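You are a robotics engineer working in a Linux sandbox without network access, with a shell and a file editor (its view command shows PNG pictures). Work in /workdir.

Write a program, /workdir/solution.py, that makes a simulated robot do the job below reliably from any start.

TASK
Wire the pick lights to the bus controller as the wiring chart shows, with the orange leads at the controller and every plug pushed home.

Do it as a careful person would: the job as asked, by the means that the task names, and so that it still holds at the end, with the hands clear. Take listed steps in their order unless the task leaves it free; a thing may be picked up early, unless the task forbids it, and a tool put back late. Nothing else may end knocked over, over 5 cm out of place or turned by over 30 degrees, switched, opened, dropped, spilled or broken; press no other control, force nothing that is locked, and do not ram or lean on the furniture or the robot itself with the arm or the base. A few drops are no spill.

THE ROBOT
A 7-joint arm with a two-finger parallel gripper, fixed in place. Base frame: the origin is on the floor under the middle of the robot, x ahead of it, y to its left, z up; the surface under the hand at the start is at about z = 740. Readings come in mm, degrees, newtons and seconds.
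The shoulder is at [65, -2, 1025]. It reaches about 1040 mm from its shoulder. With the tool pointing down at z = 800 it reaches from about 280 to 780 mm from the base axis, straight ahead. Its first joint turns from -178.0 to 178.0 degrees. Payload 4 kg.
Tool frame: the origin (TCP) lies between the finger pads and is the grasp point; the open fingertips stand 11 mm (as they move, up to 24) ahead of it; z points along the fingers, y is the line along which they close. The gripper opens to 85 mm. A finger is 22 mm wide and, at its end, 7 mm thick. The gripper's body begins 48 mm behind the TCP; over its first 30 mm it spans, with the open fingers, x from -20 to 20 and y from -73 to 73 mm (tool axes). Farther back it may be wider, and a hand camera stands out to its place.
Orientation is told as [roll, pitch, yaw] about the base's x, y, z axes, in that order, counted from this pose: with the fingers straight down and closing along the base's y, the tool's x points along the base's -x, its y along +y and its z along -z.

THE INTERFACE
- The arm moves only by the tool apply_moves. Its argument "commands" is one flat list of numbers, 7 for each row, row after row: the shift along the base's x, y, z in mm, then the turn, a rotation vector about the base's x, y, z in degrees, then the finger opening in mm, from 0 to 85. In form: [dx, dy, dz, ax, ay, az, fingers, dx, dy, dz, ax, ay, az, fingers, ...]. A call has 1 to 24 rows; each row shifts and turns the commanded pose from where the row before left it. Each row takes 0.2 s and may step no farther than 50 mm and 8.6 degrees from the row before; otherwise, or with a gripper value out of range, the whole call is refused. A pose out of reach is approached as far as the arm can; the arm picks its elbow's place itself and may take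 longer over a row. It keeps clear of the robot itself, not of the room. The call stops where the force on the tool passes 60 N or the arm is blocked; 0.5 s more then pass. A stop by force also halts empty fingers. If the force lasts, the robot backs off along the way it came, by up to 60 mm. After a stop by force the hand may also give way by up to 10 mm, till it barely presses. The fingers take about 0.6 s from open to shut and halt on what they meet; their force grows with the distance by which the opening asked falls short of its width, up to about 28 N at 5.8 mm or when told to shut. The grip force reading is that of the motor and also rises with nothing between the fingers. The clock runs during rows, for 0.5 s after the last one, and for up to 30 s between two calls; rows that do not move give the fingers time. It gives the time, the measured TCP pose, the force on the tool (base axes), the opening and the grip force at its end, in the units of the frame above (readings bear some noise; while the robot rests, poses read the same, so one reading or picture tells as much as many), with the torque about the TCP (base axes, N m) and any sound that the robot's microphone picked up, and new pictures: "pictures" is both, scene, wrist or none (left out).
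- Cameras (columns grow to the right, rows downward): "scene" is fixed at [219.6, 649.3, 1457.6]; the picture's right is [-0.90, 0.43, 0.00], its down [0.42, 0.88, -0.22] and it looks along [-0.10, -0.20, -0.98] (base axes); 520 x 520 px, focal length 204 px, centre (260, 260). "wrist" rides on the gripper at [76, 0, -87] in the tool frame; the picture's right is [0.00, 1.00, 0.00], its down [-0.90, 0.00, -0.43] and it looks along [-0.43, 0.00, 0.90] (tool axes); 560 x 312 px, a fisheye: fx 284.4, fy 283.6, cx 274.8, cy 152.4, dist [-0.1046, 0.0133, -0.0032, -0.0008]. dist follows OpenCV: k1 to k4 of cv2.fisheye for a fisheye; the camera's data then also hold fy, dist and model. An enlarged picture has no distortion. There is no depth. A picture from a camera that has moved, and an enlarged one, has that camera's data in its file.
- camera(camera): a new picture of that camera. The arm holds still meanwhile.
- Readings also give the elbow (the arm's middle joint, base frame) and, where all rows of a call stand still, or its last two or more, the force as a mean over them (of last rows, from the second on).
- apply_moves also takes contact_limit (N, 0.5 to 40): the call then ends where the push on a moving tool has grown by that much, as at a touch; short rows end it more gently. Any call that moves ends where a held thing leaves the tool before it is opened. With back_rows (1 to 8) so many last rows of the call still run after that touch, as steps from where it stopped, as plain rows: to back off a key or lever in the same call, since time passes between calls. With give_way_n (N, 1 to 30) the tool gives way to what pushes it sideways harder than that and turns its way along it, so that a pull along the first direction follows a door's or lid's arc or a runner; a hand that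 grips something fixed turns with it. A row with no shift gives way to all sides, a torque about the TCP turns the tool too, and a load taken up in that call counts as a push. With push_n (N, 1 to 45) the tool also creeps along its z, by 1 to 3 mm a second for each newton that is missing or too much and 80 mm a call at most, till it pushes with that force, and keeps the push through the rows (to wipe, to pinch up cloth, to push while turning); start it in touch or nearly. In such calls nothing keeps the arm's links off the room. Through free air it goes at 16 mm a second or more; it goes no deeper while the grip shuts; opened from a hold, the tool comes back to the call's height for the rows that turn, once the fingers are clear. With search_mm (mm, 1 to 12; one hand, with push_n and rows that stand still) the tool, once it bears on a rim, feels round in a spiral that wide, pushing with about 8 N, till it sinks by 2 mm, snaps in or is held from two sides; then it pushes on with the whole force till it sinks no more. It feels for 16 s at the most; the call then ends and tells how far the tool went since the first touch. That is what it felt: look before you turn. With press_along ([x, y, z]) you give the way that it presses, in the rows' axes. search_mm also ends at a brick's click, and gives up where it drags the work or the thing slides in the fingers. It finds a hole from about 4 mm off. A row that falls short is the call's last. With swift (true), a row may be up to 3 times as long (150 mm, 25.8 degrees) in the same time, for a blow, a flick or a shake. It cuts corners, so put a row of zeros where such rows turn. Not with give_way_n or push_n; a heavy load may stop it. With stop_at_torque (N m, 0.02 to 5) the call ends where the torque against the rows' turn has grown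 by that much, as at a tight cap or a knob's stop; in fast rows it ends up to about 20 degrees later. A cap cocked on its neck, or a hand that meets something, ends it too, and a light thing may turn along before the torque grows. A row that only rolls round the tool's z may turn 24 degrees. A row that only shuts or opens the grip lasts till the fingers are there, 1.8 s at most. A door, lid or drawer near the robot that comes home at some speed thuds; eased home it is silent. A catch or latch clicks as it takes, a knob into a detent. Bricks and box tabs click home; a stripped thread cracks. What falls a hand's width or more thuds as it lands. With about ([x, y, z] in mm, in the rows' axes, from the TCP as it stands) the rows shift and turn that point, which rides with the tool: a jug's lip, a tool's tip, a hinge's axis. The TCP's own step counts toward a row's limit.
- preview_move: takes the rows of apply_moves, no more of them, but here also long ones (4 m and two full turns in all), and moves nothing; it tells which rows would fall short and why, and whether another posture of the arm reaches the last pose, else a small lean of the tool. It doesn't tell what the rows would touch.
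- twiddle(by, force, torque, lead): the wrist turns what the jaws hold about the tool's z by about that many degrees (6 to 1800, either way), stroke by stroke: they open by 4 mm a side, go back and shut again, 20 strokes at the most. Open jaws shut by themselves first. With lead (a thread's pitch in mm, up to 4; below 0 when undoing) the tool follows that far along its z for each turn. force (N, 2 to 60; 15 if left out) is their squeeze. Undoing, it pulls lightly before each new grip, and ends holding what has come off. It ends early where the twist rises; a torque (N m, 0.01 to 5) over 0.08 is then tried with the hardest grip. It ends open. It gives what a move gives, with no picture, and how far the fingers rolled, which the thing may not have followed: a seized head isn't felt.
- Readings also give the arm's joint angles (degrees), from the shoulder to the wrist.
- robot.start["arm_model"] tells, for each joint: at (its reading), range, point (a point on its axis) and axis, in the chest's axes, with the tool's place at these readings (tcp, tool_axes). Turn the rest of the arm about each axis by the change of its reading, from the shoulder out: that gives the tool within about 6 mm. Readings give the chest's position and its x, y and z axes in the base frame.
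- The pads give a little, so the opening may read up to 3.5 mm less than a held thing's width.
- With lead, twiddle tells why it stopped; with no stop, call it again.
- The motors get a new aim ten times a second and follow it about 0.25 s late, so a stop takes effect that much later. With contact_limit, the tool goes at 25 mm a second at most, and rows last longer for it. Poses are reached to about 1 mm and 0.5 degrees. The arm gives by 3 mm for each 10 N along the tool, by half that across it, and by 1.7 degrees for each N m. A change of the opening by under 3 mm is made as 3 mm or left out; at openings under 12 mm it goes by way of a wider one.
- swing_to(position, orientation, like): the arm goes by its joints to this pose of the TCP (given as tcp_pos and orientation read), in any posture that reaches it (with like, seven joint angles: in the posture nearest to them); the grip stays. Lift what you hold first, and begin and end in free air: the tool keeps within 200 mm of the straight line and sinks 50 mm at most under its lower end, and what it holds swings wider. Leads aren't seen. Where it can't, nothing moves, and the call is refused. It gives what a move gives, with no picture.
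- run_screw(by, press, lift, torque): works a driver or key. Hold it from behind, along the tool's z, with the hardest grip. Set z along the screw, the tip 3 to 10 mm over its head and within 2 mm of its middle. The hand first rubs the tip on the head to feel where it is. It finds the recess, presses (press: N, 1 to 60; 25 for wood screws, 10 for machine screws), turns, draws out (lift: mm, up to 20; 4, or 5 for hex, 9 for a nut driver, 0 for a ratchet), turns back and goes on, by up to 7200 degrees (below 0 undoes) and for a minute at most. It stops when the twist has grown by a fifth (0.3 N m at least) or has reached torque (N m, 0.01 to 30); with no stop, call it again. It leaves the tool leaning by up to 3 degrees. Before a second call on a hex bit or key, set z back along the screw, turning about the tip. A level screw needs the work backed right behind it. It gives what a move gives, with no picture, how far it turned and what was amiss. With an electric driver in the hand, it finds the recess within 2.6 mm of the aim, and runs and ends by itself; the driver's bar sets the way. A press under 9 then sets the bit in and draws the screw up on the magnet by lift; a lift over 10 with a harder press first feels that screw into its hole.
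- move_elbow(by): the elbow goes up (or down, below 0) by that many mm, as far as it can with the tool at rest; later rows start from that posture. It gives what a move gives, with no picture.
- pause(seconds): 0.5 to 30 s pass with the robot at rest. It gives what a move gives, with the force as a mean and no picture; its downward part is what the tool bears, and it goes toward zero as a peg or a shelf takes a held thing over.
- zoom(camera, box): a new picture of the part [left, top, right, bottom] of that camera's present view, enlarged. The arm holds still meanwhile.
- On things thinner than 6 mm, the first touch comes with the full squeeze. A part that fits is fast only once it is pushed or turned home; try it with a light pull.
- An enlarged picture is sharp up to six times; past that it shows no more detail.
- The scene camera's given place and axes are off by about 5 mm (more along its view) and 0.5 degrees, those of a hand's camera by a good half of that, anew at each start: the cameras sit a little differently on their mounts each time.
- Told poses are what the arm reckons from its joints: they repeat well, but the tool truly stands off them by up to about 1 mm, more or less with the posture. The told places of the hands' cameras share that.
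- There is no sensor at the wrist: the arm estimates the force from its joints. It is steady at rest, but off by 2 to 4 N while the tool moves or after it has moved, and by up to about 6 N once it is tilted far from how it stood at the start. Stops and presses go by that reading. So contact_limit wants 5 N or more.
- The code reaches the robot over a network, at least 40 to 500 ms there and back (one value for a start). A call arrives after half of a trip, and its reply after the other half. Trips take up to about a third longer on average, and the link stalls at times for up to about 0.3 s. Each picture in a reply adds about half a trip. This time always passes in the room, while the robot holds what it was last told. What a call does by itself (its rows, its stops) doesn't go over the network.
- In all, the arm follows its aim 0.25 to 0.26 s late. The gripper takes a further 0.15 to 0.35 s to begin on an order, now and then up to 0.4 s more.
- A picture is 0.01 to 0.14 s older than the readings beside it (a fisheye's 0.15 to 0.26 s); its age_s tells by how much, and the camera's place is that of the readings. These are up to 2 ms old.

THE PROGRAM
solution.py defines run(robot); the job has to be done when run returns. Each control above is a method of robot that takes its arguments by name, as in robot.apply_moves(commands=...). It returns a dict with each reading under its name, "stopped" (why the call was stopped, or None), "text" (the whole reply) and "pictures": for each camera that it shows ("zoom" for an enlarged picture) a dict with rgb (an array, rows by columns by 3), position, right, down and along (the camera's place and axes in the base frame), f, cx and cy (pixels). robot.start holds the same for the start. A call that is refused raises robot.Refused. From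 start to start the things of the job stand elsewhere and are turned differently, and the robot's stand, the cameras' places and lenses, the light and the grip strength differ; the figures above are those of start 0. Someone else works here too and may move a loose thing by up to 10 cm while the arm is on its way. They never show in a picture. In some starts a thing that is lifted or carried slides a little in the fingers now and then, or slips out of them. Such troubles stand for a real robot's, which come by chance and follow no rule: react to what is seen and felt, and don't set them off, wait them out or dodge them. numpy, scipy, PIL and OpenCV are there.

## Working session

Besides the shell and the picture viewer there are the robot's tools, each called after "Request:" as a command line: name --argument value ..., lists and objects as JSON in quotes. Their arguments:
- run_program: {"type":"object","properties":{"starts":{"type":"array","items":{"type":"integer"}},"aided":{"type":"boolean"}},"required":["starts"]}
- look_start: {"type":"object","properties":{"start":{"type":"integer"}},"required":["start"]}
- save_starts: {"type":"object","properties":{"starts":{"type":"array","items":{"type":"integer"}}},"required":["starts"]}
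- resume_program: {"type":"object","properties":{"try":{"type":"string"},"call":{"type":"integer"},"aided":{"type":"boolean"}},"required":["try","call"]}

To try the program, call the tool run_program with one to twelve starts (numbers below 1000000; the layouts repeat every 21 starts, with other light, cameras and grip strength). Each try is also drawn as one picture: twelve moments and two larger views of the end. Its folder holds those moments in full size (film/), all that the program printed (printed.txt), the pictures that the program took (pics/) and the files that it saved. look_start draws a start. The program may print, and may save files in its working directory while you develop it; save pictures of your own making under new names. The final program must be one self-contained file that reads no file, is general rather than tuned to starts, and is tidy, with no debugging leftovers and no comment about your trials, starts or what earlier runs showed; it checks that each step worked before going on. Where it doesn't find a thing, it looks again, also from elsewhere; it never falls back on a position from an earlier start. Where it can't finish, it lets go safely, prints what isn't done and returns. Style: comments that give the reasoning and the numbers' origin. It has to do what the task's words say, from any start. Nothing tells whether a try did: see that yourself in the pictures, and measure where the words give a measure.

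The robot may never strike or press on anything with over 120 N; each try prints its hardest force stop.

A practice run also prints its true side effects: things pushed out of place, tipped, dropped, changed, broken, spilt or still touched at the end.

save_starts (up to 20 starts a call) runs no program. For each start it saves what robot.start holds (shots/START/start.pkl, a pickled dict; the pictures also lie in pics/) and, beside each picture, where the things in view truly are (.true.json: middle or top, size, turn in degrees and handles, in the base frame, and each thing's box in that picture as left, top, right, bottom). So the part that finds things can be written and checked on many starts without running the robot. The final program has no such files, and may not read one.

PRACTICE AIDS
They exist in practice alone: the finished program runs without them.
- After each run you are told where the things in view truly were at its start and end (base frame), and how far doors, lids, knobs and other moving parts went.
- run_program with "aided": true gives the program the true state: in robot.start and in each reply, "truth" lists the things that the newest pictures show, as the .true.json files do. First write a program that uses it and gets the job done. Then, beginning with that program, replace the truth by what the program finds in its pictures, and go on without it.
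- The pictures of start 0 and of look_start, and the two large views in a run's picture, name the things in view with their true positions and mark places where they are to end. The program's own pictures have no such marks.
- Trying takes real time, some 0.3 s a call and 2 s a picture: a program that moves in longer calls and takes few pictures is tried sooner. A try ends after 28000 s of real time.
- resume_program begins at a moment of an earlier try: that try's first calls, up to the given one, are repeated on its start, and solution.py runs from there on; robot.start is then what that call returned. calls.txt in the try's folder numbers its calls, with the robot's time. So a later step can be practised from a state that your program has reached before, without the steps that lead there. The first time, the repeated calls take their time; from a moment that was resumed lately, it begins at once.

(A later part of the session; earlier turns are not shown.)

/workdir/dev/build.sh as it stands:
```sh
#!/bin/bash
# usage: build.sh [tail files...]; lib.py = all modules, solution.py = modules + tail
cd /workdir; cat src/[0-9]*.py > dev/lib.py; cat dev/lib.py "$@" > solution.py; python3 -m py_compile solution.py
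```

```bash
cd /workdir; dev/ev 041_start85 '^(plan_shift|next_step|MISHAP|gaps|push_home)|pop|thud' 60 | cut -c1-110; for s in 75 76 82 102; do echo $s; dev/ev 041_start$s '^(MISHAP)|pop|thud|press False' | cut -c1-150; done; grep -h '^gaps' runs/041_*/dev.txt | grep -o ': -\?[0-9.]*' | sed 's/: //' | sort -g | uniq -c | awk '{printf "%s:%s ", $2,$1}'
```

```text
#31 next_step ==== (-76,-205,8|-25) -> 11 [1.2s]
#57 next_step ==== (-47,-153,8|19) -> 6 [1.2s]
#82 next_step ==== (-51,104,8|-4) -> 4 [0.9s]
#108 next_step ==== (-41,166,8|11) -> 1 [0.9s]
#133 next_step ==== (-115,-295,8|28) -> 9 [0.7s]
#160 next_step ==== (-76,-339,8|-41) -> 10 [0.7s]
#186 next_step ==== (-179,-5,8|-6) -> 5 [0.5s]
#211 next_step ==== (-161,-95,8|-49) -> 8 [0.5s]
#235 next_step ==== (-108,334,8|-7) -> 3 
#260 next_step ==== (-117,325,8|59) -> 0 
#284 next_step ==== (-165,-30,8|-32) -> 7 
#293 plan_shift (-165,-30,8|-32) [-210   -3] -> [-289  -16] open 15 
#306 next_step ==== (-171,-25,8|-20) -> 7 
#314 plan_shift (-172,-25,8|-20) [-221   -7] -> [-272   12] open 15 
#327 next_step ==== (-222,-16,8|-37) -> 7 
#339 MISHAP in insert the plug has slid too far in the fingers
#348 gaps {4: 0.5, 5: 0.0, 6: -0.4, 7: None} 
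#354 next_step ==== (-206,-31,8|-27) -> 7 
#386 next_step ==== (-146,143,8|58) -> 2 
#394 plan_shift (-146,143,8|58) [-179   88] -> [-254   61] open 15 
#406 next_step ==== (-215,121,8|85) -> 2 
#429 gaps {0: 0.8, 1: 0.2, 2: 0.0, 3: -0.3} 
#429 push_home 0 0.8 
#444 gaps {0: 0.5, 1: 0.2, 2: 0.0, 3: -0.2} 
#446 gaps {4: 0.8, 5: 0.5, 6: 0.0, 7: -0.2} 
#446 push_home 4 0.8 
#460 gaps {0: 0.5, 1: 0.2, 2: 0.0, 3: -0.2} 
#462 gaps {4: 0.4, 5: 0.5, 6: 0.0, 7: -0.1} 
#464 gaps {8: 0.7, 9: 0.1, 10: 0.0, 11: -0.2} 
75
#67 MISHAP in insert the plug has slid too far in the fingers
76
#174 press False 
#348 MISHAP in insert the plug has slid too far in the fingers
82
#36 MISHAP in carry the plug slipped out of the fingers
102
#35 MISHAP in carry the plug slipped out of the fingers
:6 -0.4:1 -0.3:3 -0.2:10 -0.1:18 -0.0:10 0.0:57 0.1:27 0.2:15 0.3:9 0.4:2 0.5:7 0.7:1 0.8:2 
```

View /workdir/runs/041_start85/film.png

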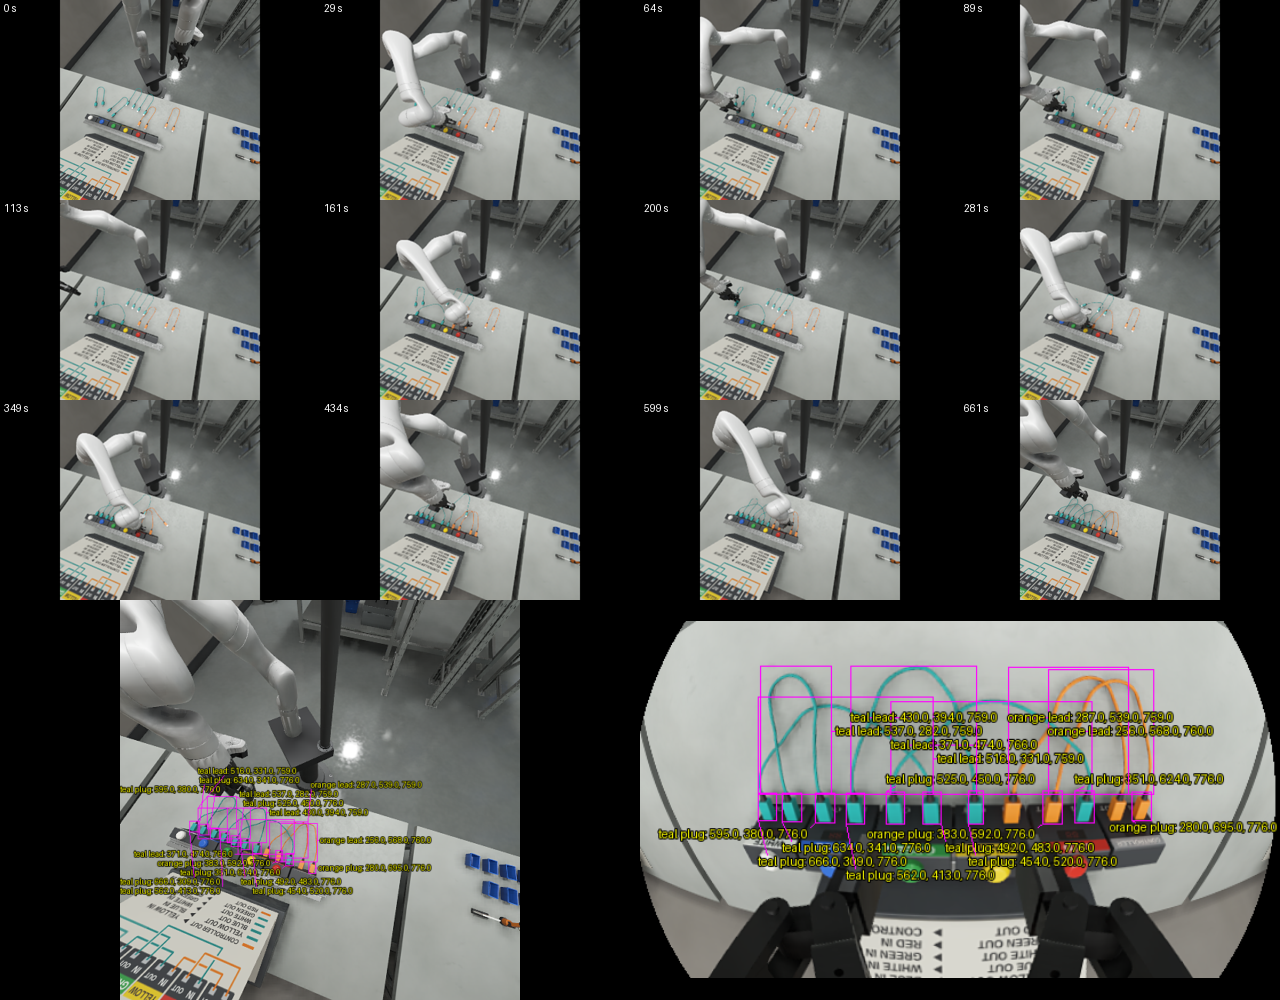

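```bash
cd /workdir && cat src/20_view.py src/40_rail.py
```

```text
# ---------------------------------------------------------------- pictures

class View:
    """A picture with its camera's geometry. fault is the camera's offset on its mount
    (shift in mm, turn in degrees, both in the camera's axes)."""

    def __init__(self, picture, fault=np.zeros(6), gain=None):
        self.picture = picture
        told = np.array([picture["right"], picture["down"], picture["along"]], float).T
        u, _, vt = np.linalg.svd(told)
        told = u @ vt
        self.axes = told @ turned(fault[3:])
        self.origin = np.asarray(picture["position"], float) + told @ fault[:3]
        self.focal = np.array([picture["f"], picture.get("fy", picture["f"])], float)
        self.centre = np.array([picture["cx"], picture["cy"]], float)
        self.dist = picture["dist"] if picture.get("model") == "fisheye" else None
        self.gain = gain
        self._rgb, self._tints = None, {}

    def _bend(self, angle):
        k, a2 = self.dist, angle * angle
        return angle * (1 + a2 * (k[0] + a2 * (k[1] + a2 * (k[2] + a2 * k[3]))))

    def pixels(self, points):
        c = (np.asarray(points, float) - self.origin) @ self.axes
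        if self.dist is None:
            scale = 1 / np.maximum(c[..., 2], 1e-3)
        else:
            r = np.maximum(np.hypot(c[..., 0], c[..., 1]), 1e-9)
            scale = self._bend(np.minimum(np.arctan2(r, c[..., 2]), 1.4)) / r
        return self.centre + self.focal * c[..., :2] * scale[..., None]

    def rays(self, pixels):
        xy = (np.asarray(pixels, float) - self.centre) / self.focal
        depth = np.ones(xy.shape[:-1])
        if self.dist is not None:
            r = np.maximum(np.hypot(xy[..., 0], xy[..., 1]), 1e-9)
            grid = np.linspace(0, 1.4, 300)
            angle = np.interp(r, self._bend(grid), grid)
            xy, depth = xy * (np.sin(angle) / r)[..., None], np.cos(angle)
        d = np.concatenate([xy, depth[..., None]], -1) @ self.axes.T
        return d / np.linalg.norm(d, axis=-1, keepdims=True)

    def on_plane(self, pixels, point, normal=UP):
        d = self.rays(pixels)
        return self.origin + d * (((point - self.origin) @ normal) / (d @ normal))[..., None]

    def sample(self, image, points, border=0.0):
        """The image's values at a two-dimensional array of points in space."""
        uv = self.pixels(points).astype(np.float32)
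        return cv2.remap(image, uv[..., 0], uv[..., 1], cv2.INTER_LINEAR, borderValue=border)

    def shows(self, points, margin=0.0):
        uv, size = self.pixels(points), self.picture["rgb"].shape[1::-1]
        return np.all((uv >= margin) & (uv <= np.array(size) - 1 - margin), axis=-1)

    @property
    def rgb(self):
        """Colours from 0 to 1, with the camera's colour cast taken out."""
        if self._rgb is None:
            raw = np.asarray(self.picture["rgb"], np.float32) / 255
            self._rgb = raw / (colour_cast(raw) if self.gain is None else self.gain)
        return self._rgb

    def tint(self, colour):
        """How strongly each pixel has this colour, from 0 to 1, whether lit or shaded.
        "black" stands for the plugs' boots."""
        if colour not in self._tints:
            hue, saturation, value = hsv(self.rgb)
            strength = saturation * value / (value + 0.06)      # dark pixels' hue is noise
            if colour == "black":
                tint = np.clip((0.5 - value) / 0.3, 0, 1) * np.clip((0.42 - strength) / 0.2, 0, 1)
            else:
                low, high = HUES[colour]
                tint = ((hue - low) % 360 < high - low) * np.clip((strength - 0.1) / 0.36, 0, 1)
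            self._tints[colour] = tint.astype(np.float32)
        return self._tints[colour]

    def allow_for_glare(self, colour):
        """Adds to a colour's tint the pixels that are bleached to a trace of it, as the top of a
        plug is right under a lamp. Plain white must not count, with or without white balance."""
        hue, saturation, _ = hsv(self.rgb)
        _, raw_saturation, raw_value = hsv(np.float32(self.picture["rgb"]) / 255)
        low, high = HUES[colour]
        faint = np.clip((np.minimum(saturation, raw_saturation) - 0.04) / 0.1, 0, 1)
        bleached = (low < hue) * (hue < high + 15) * faint * np.clip((raw_value - 0.9) / 0.07, 0, 1)
        self._tints[colour] = np.maximum(self.tint(colour), np.float32(bleached))


def hsv(rgb):
    return cv2.split(cv2.cvtColor(cv2.GaussianBlur(rgb, (0, 0), 0.6), cv2.COLOR_RGB2HSV))


def colour_cast(raw):
    """The tint of the bright, nearly grey pixels: mostly the grey bench."""
    px = raw[::3, ::3].reshape(-1, 3)
    top = px.max(1)
    grey = px[(top > 0.35) & (top < 0.98) & (top - px.min(1) < 0.28 * top)]
    if len(grey) < 200:
        return np.ones(3, np.float32)
    return np.median(grey / grey.mean(1, keepdims=True), 0).astype(np.float32)


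def plane_grid(origin, across, down, xs, ys):
    return origin + np.asarray(xs)[None, :, None] * across + np.asarray(ys)[:, None, None] * down


# ---------------------------------------------------------------- the row of modules

class Rail:
    """The modules' front face. The origin is midway along the row of sockets; ahead points
    into the face and left along the row. Sockets count from the left: 2 m is module m's IN
    and 2 m + 1 its OUT."""

    def __init__(self, origin, yaw):
        self.origin, self.yaw = np.array(origin, float), float(yaw)
        self.ahead, self.left = heading(yaw), heading(yaw + 90)
        self.bench = self.origin[2] - SOCKET_HEIGHT

    def point(self, ahead, left, height):
        """A point so far beyond the face, along the row, and above the bench."""
        return self.origin + ahead * self.ahead + left * self.left + (height - SOCKET_HEIGHT) * UP

    def place(self, point):
        """The inverse of point."""
        d = np.asarray(point) - self.origin
        return np.stack([d @ self.ahead, d @ self.left, d @ UP + SOCKET_HEIGHT], -1)

    def socket(self, index):
        return self.point(0, socket_left(index), SOCKET_HEIGHT)

    def box(self, aheads, lefts, heights):
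        return np.array([self.point(*p) for p in itertools.product(aheads, lefts, heights)])


def module_left(module):
    return (2.5 - module) * MODULE_PITCH


def socket_left(index):
    return module_left(index // 2) + (-SOCKET_OFFSET if index % 2 else SOCKET_OFFSET)


def socket_name(index):
    return f"{MODULES[index // 2]} {'OUT' if index % 2 else 'IN'}"


def rail_from_labels(view):
    """A rough place of the rail from the red, yellow, green and blue strips, and how many of
    the four agree with it. Other things have these colours too, but not in a row at this pitch."""
    level = (BENCH_Z + LABEL_HEIGHT) * UP
    blobs = []
    for module in range(1, 5):
        count, labels = cv2.connectedComponents(np.uint8(view.tint(MODULES[module]) > 0.75))
        for label in range(1, count):
            uv = np.argwhere(labels == label)[:, ::-1]
            if len(uv) < 20 or view.rays(uv)[:, 2].max() > -0.15:
                continue
            spots = view.on_plane(uv, level)[:, :2]
            long_way = np.linalg.eigh(np.cov(spots.T))[1]
            low, high = (spots @ long_way).min(0), (spots @ long_way).max(0)
            middle = long_way @ (low + high) / 2
            if 12 < high[1] - low[1] < 130 and np.linalg.norm(middle) < 1200:
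                blobs.append((module, middle, high[1] - low[1]))
    best, best_score = None, 0.0
    for (m1, p1, _), (m2, p2, _) in itertools.combinations(blobs, 2):
        if m1 == m2 or abs(np.linalg.norm(p1 - p2) - MODULE_PITCH * (m2 - m1)) > 50:
            continue
        left = unit(p1 - p2)
        middle = (p1 + p2 - left * (module_left(m1) + module_left(m2))) / 2
        chosen = {}
        for module, spot, length in blobs:
            miss = np.linalg.norm(spot - middle - left * module_left(module))
            worth = 1 + min(length, 94) / 94 - miss / 100       # a whole strip beats a button
            if miss < 50 and worth > chosen.get(module, (0,))[0]:
                chosen[module] = (worth, spot)
        score = sum(worth for worth, _ in chosen.values())
        if score > best_score and len(chosen) > 1 and left[1] * middle[0] > left[0] * middle[1]:
            best, best_score = chosen, score
    if best is None:
        return None, 0
    left, middle = np.polyfit([module_left(m) for m in best], [s for _, s in best.values()], 1)
    return Rail([*middle, BENCH_Z + SOCKET_HEIGHT], bearing(left) - 90), len(best)


def find_rail(arm, first_view):
    """Finds the modules to within a few mm, looking round if they are not in view."""
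    rail, _ = rail_from_labels(first_view)
    azimuth = bearing(arm.position)
    turns = [0, -35, 35, -70, 70, -105]
    for _ in range(10):
        aimed = rail
        if aimed is None and not turns:
            break
        if aimed is None:
            yaw = azimuth + turns.pop(0)
            arm.travel(450 * heading(yaw) + 1080 * UP, facing(yaw, 15))
        else:
            arm.travel(*arm.camera_pose(aimed.point(-230, 0, 330), facing(aimed.yaw, 25)))
        rail, agreeing = rail_from_labels(arm.look())
        if agreeing == 4 and aimed is not None and abs(wrap(rail.yaw - aimed.yaw)) < 8 \
                and np.linalg.norm(rail.origin - aimed.origin) < 50:
            return rail
    raise Trouble("the modules were not found")


def find_rim(view, rail, socket, reach):
    """The pixel of a socket's middle, found by its thin pale rim within reach mm of where it
    is expected, or None. The face is first drawn straight on, at 8 pixels to the mm."""
    scale, half = 8, np.array([6.75, 5.25])         # the rim's line is 13.5 by 10.5 mm
    xs, ys = (np.arange(-int(h * scale), int(h * scale) + 1) / scale for h in half + reach + 1)
    middle = rail.socket(socket)
    if not view.shows(plane_grid(middle, rail.left, UP, xs[[0, -1]] / 2, ys[[0, -1]] / 2)).all():
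        return None
    face = view.sample(view.rgb.min(2), plane_grid(middle, rail.left, UP, xs, ys))
    lines = cv2.morphologyEx(face, cv2.MORPH_TOPHAT, np.ones((15, 15), np.uint8))
    lines = cv2.GaussianBlur(np.minimum(lines, 0.4), (0, 0), 2.0)
    w, h = np.round(half * scale).astype(int)
    level, upright = cv2.blur(lines, (2 * w - 7, 1)), cv2.blur(lines, (1, 2 * h - 7))
    sides = np.array([level[:-2 * h, w:-w], level[2 * h:, w:-w],
                      upright[h:-h, :-2 * w], upright[h:-h, 2 * w:]])
    score = np.sqrt(np.maximum(sides, 0)).sum(0) + 4 * np.sqrt(np.maximum(sides.min(0), 0))
    row, col = np.unravel_index(score.argmax(), score.shape)
    if sides[:, row, col].min() < 0.035:
        return None
    row, col = ndimage.center_of_mass(np.maximum(score - 0.95 * score.max(), 0))
    return view.pixels(middle + (xs[w] + col / scale) * rail.left + (ys[h] + row / scale) * UP)


def fit_rail(sightings, rail):
    """The rail's pose and the camera's offset on its mount that best explain the sightings
    (picture, socket, pixel), and each sighting's miss in mm."""
    def build(x):
        return Rail(rail.origin + x[:3], rail.yaw + x[3]), x[4:]

    def misses(x):
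        trial, fault = build(x)
        out = []
        for picture, socket, pixel in sightings:
            view, point = View(picture, fault), trial.socket(socket)
            out.append(np.cross(view.rays(pixel), point - view.origin))
        return np.array(out)

    def residuals(x):
        # The arm's poses are good to about 0.5 mm, the mount to about 2 mm and 0.3 degrees.
        return np.r_[misses(x).ravel() / 0.5, x[4:7] / 2.0, x[7:] / 0.3,
                     (build(x)[0].bench - BENCH_Z) / BENCH_DOUBT]

    x = least_squares(residuals, np.zeros(10), loss="soft_l1", f_scale=2.0).x
    return *build(x), np.linalg.norm(misses(x), axis=1)


def rail_from_rims(close_ups, rail, reach):
    """How many rims in the close-ups (picture, module) agree on a pose of the rail, that pose,
    and the camera's offset."""
    sightings = [(view.picture, socket, find_rim(view, rail, socket, reach))
                 for view, module in close_ups for socket in (2 * module, 2 * module + 1)]
    sightings = [sighting for sighting in sightings if sighting[2] is not None]
    while len(sightings) >= 6:
        fitted, fault, misses = fit_rail(sightings, rail)
        if misses.max() < 1.5:
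            return len(sightings), fitted, fault
        del sightings[misses.argmax()]
    return 0, rail, None


def measure_rail(arm, rail):
    """The rail's exact pose, from close-ups of its sockets. They are taken from different sides
    and heights, so that the camera's offset on its mount comes out as well. The lowest is taken
    at the left end, where the wrist stays well bent."""
    for _ in range(2):
        close_ups = []
        for module, turn, lean, back, high in (
                (0, 0, 40, 200, 125), (0, 0, 20, 170, 150), (0, 30, 20, 170, 150),
                (2, -30, 20, 170, 150), (2, 0, 0, 130, 200), (3, 30, 20, 170, 150),
                (5, -30, 20, 170, 150), (5, 0, 20, 170, 150)):
            eye = rail.point(0, module_left(module), high) - back * heading(rail.yaw + turn)
            arm.travel(*arm.camera_pose(eye, facing(rail.yaw + turn, lean)))
            box = rail.box([0], module_left(module) + np.array([-50, 50]), [10, 60])
            close_ups.append((arm.zoom(box), module))
        # The strips tell the distance least well. A wider search would take letters for rims.
        guesses = [Rail(rail.origin + shift * rail.ahead, rail.yaw) for shift in (0, -14, 14)]
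        _, rail, _ = max((rail_from_rims(close_ups, guess, 12) for guess in guesses),
                         key=lambda result: result[0])
        agreeing, rail, fault = rail_from_rims(close_ups, rail, 8)
        if agreeing >= 12:
            arm.fault = fault
            return rail
    raise Trouble("the sockets could not be located")
```

```bash
cd /workdir && sed -n '/def inspect/,/def pick/p;/def press/,/def stand_clear/p' src/90_job.py; python3 -m pyflakes dev/lib.py 2>&1 | head
```

```text
    def inspect(self):
        """Looks at the doubtful sockets, and pushes home any plug that stands out. Even a latched
        plug creeps out by a few mm, and silently, if a finger brushes its cable."""
        pair = min(self.doubtful) // 4
        gaps = self.gaps(pair)
        self.doubtful -= gaps.keys()
        for socket, gap in gaps.items():
            self.seated.pop(socket, None)
            if gap is not None:
                self.seated[socket] = self.colours[socket]
                self.standing_out[socket] = gap > HOME_GAP + SLANT_GAP * (socket in self.pushed)
        for socket in gaps.keys() & self.seated.keys():
            if self.standing_out[socket] and self.pushed.count(socket) < 4:
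                self.doubtful.update(self.seated.keys() & {socket - 1, socket, socket + 1})
                self.push_home(socket, gaps[socket])

    # -- moves

    def approach(self, position, tool, opening=PICK_OPENING):
        """Comes to the hovering place before a grasp pose, from above."""
        hover = position - HOVER * tool[:, 2]
        above = np.r_[hover[:2], max(hover[2], self.rail.bench + 150)]
        self.arm.opening = opening
        self.arm.travel(above, tool)
        self.arm.path((hover, tool))
        if self.arm.off(hover, tool) > 6:
            raise Mishap("the arm did not reach the place")

    def lower_and_grip(self, position, tool):
        arm = self.arm
        arm.path((position - 45 * tool[:, 2], tool), position - 24 * tool[:, 2], step=25)
        arm.path((position, tool), step=5, contact_limit=9)
        if arm.off(position) > 4:
            raise Mishap("the fingers came down on something")
        arm.grip(0)

    def let_go(self, came_from=None):
        """Opens the fingers, no wider than is needed, and draws them back along themselves. Over
        the other leads they open wide, which frees a plug that a cable has wedged between them.
        A cable that a drag has pressed against a finger would ride up with it and come taut,
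        so the hand then goes back over the pose that it came from."""
        arm = self.arm
        self.held = None
        if arm.opening == 0:
            arm.grip(PICK_OPENING if arm.width > 8 else CABLE_OPENING)
            way = [(arm.position - (40 if came_from is None else 25) * arm.tool[:, 2], arm.tool)]
            if came_from is not None:
                way.append((came_from[0] - 55 * came_from[1][:, 2], came_from[1]))
            arm.path(*way, step=15)
            arm.opening = 2 * PICK_OPENING
        rise = max(self.rail.bench + 135 - arm.position[2], 0)
        arm.path(arm.position + rise * arm.tool[:, 2] / arm.tool[2, 2], step=20)

    def shift_lead(self, around, plug, anchor):
        """Drags a plug out into the open. Tells whether there was a way to do that."""
        arm = self.arm
        plan = plan_shift(arm.chain, around, plug, self.others(plug), anchor, self.dragged)
        if plan is None:
            return False
        start, end, opening = plan
        self.dragged.append(start[0] + FINGERTIP * start[1][:, 2])
        self.approach(*start, opening)
        self.lower_and_grip(*start)
        # A seated plug comes out at about 12 N: the drag is slow and ends at half of that.
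        if arm.width > 1:
            arm.path(start[0] + 5 * UP, (end[0] + 2 * UP, end[1]), end, step=3.5, contact_limit=6.5)
        self.let_go(came_from=start)
        return True

    def pick(self, top, plug, lean, along):
    def press(self, travel, latched=False):
        """Goes so far toward the face, and on by steps till the latch has snapped and the push
        is firm, or nothing gives. The arm is then relaxed, or it would spring forward once it
        lets go. Tells whether the latch snapped."""
        arm, ahead = self.arm, self.rail.ahead
        arm.heard("snap")
        aim = arm.position @ ahead
        for push in (travel + 11 * GIVE, 4, 4, 4):
            count = int(push / 3.5) + 1
            arm.rows([arm.row(push / count * ahead)] * count + [arm.row()])
            aim += push
            latched |= arm.heard("snap")
            firm = latched and -arm.force @ ahead > FIRM_PUSH
            if firm or arm.reply["stopped"] or (self.held is not None and not self.entered()):
                break
        arm.rows([arm.row(-np.clip(aim - arm.position @ ahead - 1, 0, 20) * ahead), arm.row()])
        return latched

    def entered(self):
        """Whether the held plug's tip is deep enough in a socket to stay there."""
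        return self.rail.place(self.in_hand().points([TIP[0], 0, 0]))[0] > 4

    def insert(self, socket):
        """Pushes the held plug into the socket in front of it. Tells whether it latched. A plug
        that meets the rim may slide in the fingers, so only a picture tells where it is then."""
        arm, rail = self.arm, self.rail
        home = seated_plug(rail, socket, self.held.colour)
        for higher in (0.3, 0.3, 1.3, -0.7):
            self.measure_hold()
            at_latch = self.pose_for(home.centre - LATCH_GAP * rail.ahead)
            if arm.chain.slack(*at_latch) < 8 or not has_room(rail, at_latch, []):
                raise Mishap("the plug has slid too far in the fingers")
            arm.path(self.pose_for(home.centre - 16 * rail.ahead + higher * UP), step=8)
            self.check_hold()
            if self.press(16):
                return True
            self.measure_hold()
            if self.entered():
                return False
            arm.path(arm.position - 12 * rail.ahead, step=8)
            self.check_hold()
        raise Mishap("the plug did not enter the socket")

    def push_home(self, socket, gap):
        """Pushes a plug that stands out. It is held by its flanks, which squares it, and lifted a
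        little against the sag from its cable. If the friction of that grip has proved too weak,
        the fingers shut on the boot instead, where their edges bear on the back of the body."""
        arm, rail = self.arm, self.rail
        by_boot = gap > (2 if socket in self.pushed else LATCH_GAP - 1.5)
        self.pushed.append(socket)
        behind, lower, leans = ((BODY[0] + FINGER_HALF_WIDTH, 8, (5, 12, 20, 30)) if by_boot
                                else (0, 6, (12, 20, 30)))
        place = rail.socket(socket) - (gap + BODY[0] + behind + 2) * rail.ahead
        poses = [grasp_pose(place, rail.yaw, lean, place[2] - lower) for lean in leans]
        pose = next((pose for pose in poses if arm.chain.slack(*pose) > 30), poses[-1])
        self.approach(*pose)
        self.lower_and_grip(*pose)
        arm.path(arm.position + 2.5 * UP)
        self.press(gap + 2 * by_boot, latched=not by_boot)
        self.let_go()

    def set_down(self, place):
        """Lays a held plug on the bench again, so that it does not fall."""
        arm, rail = self.arm, self.rail
        ahead, left, _ = rail.place(place)
        spot, _ = self.pose_for(rail.point(min(ahead, -70), left, BODY[2] + 3), self.in_hand().axes)
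        clear = arm.position - 15 * rail.ahead
        arm.path(clear, clear - 10 * rail.ahead + 30 * UP, spot + (CARRY_HEIGHT - 10) * UP, step=20)
        arm.path(spot, step=5, contact_limit=8)

    def plug_in(self, plug, socket):
        """One try at a plug: it goes into its socket, or is dragged to where it can be taken.
        After three drags, or where none is possible, it is taken as it lies."""
        mate = next((pair[1 - pair.index(plug)] for pair in self.pairs if plug in pair), None)
        top, plug = self.find_again(plug)
        leans = {x: choose_lean(self.arm.chain, self.rail, plug, self.others(plug), socket, x)
                 for x in (0, -7, -12)}
        along = None
        if leans[0] is None or is_covered(top.view, plug) or self.failed_at(plug):
            around = self.look_round(plug, mate)
            room, along = max(
                ((min(around.room(plug.points([x, 0, 0]), plug.yaw, PICK_OPENING, True), 4), x)
                 for x, lean in leans.items() if lean is not None), default=(0, 0))
            blocked = (room < 1 or self.failed_at(plug) > 1) and len(self.dragged) % 4 < 3
            anchored = mate is not None and self.other_end[socket] in self.seated
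            anchor = mate.points([BOOT[1][0], 0, 0]) if anchored else None
            if (leans[along] is None or blocked) and self.shift_lead(around, plug, anchor):
                return
        if leans[along or 0] is None:
            raise Mishap("there is no room to take the plug")
        self.dragged = []
        self.carry(socket, self.pick(top, plug, leans[along or 0], along))
        self.doubtful.add(socket)
        if self.insert(socket):
            self.doubtful.discard(socket)
        self.seated[socket] = plug.colour
        self.let_go()

    def wire(self):
        """Plugs in lead by lead, with a fresh look at the bench before each plug, and ends with
        a look at all sockets. It gives up after five times as many turns as there are plugs."""
        attempt, checked = 0, False
        for turn in range(80):
            plug, ending = None, len(self.seated) == 12 or turn >= 60
            try:
                if not self.arm.is_flipped():
                    self.stand_clear()
                    self.arm.flip_wrist()
                if self.arm.heard("pop") or (ending and not checked):   # a pop: a plug came out
                    self.doubtful.update(self.seated)
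                checked = ending
                if self.doubtful:
                    self.inspect()
                    continue
                if checked:
                    return
                tops = self.survey(attempt)
                attempt = 0 if len(self.loose) + len(self.seated) == 12 else attempt + 1
                if attempt % 5 == 2:                # a missing plug may be in its socket
                    self.doubtful.update(range(12))
                if (attempt == 0 or attempt > 2) and "pop" not in self.arm.sounds:
                    plug, socket = self.next_step(tops)
                    self.plug_in(plug, socket)
            except (Mishap, self.arm.robot.Refused):
                if plug is not None:
                    self.failures.append(plug.centre)
                if self.held is not None:
                    self.set_down(plug.centre)
                self.let_go()

    def stand_clear(self):
python3.13: No module named pyflakes
```

```bash
cd /workdir && rm -rf src_041 && cp -r src src_041 && dev/build.sh && wc -l solution.py && awk 'length>100' solution.py && grep -n -i -e 'open(' -e pickle -e truth -e 'print(' -e 'trial' -e 'start [0-9]' solution.py; python3 - <<'E'
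import ast,collections
t=ast.parse(open('/workdir/solution.py').read())
used=collections.Counter(n.id for n in ast.walk(t) if isinstance(n,ast.Name) and isinstance(n.ctx,ast.Load))
used.update(n.attr for n in ast.walk(t) if isinstance(n,ast.Attribute))
defs=[n.name for n in ast.walk(t) if isinstance(n,(ast.FunctionDef,ast.ClassDef))]+[n.id for s in t.body if isinstance(s,ast.Assign) for x in s.targets for n in ast.walk(x) if isinstance(n,ast.Name)]
print('unused:',[d for d in defs if not used[d] and not d.startswith('__')])
E
md5sum solution.py
```

```text
1693 solution.py
518:        trial, fault = build(x)
521:            view, point = View(picture, fault), trial.socket(socket)
1685:        print(f"Nothing is wired: {trouble}.")
1692:    print(f"Not finished: {'; '.join(faults)}." if faults
unused: []
b8848a54e3ba917cd209469566c2a79d  solution.py
```

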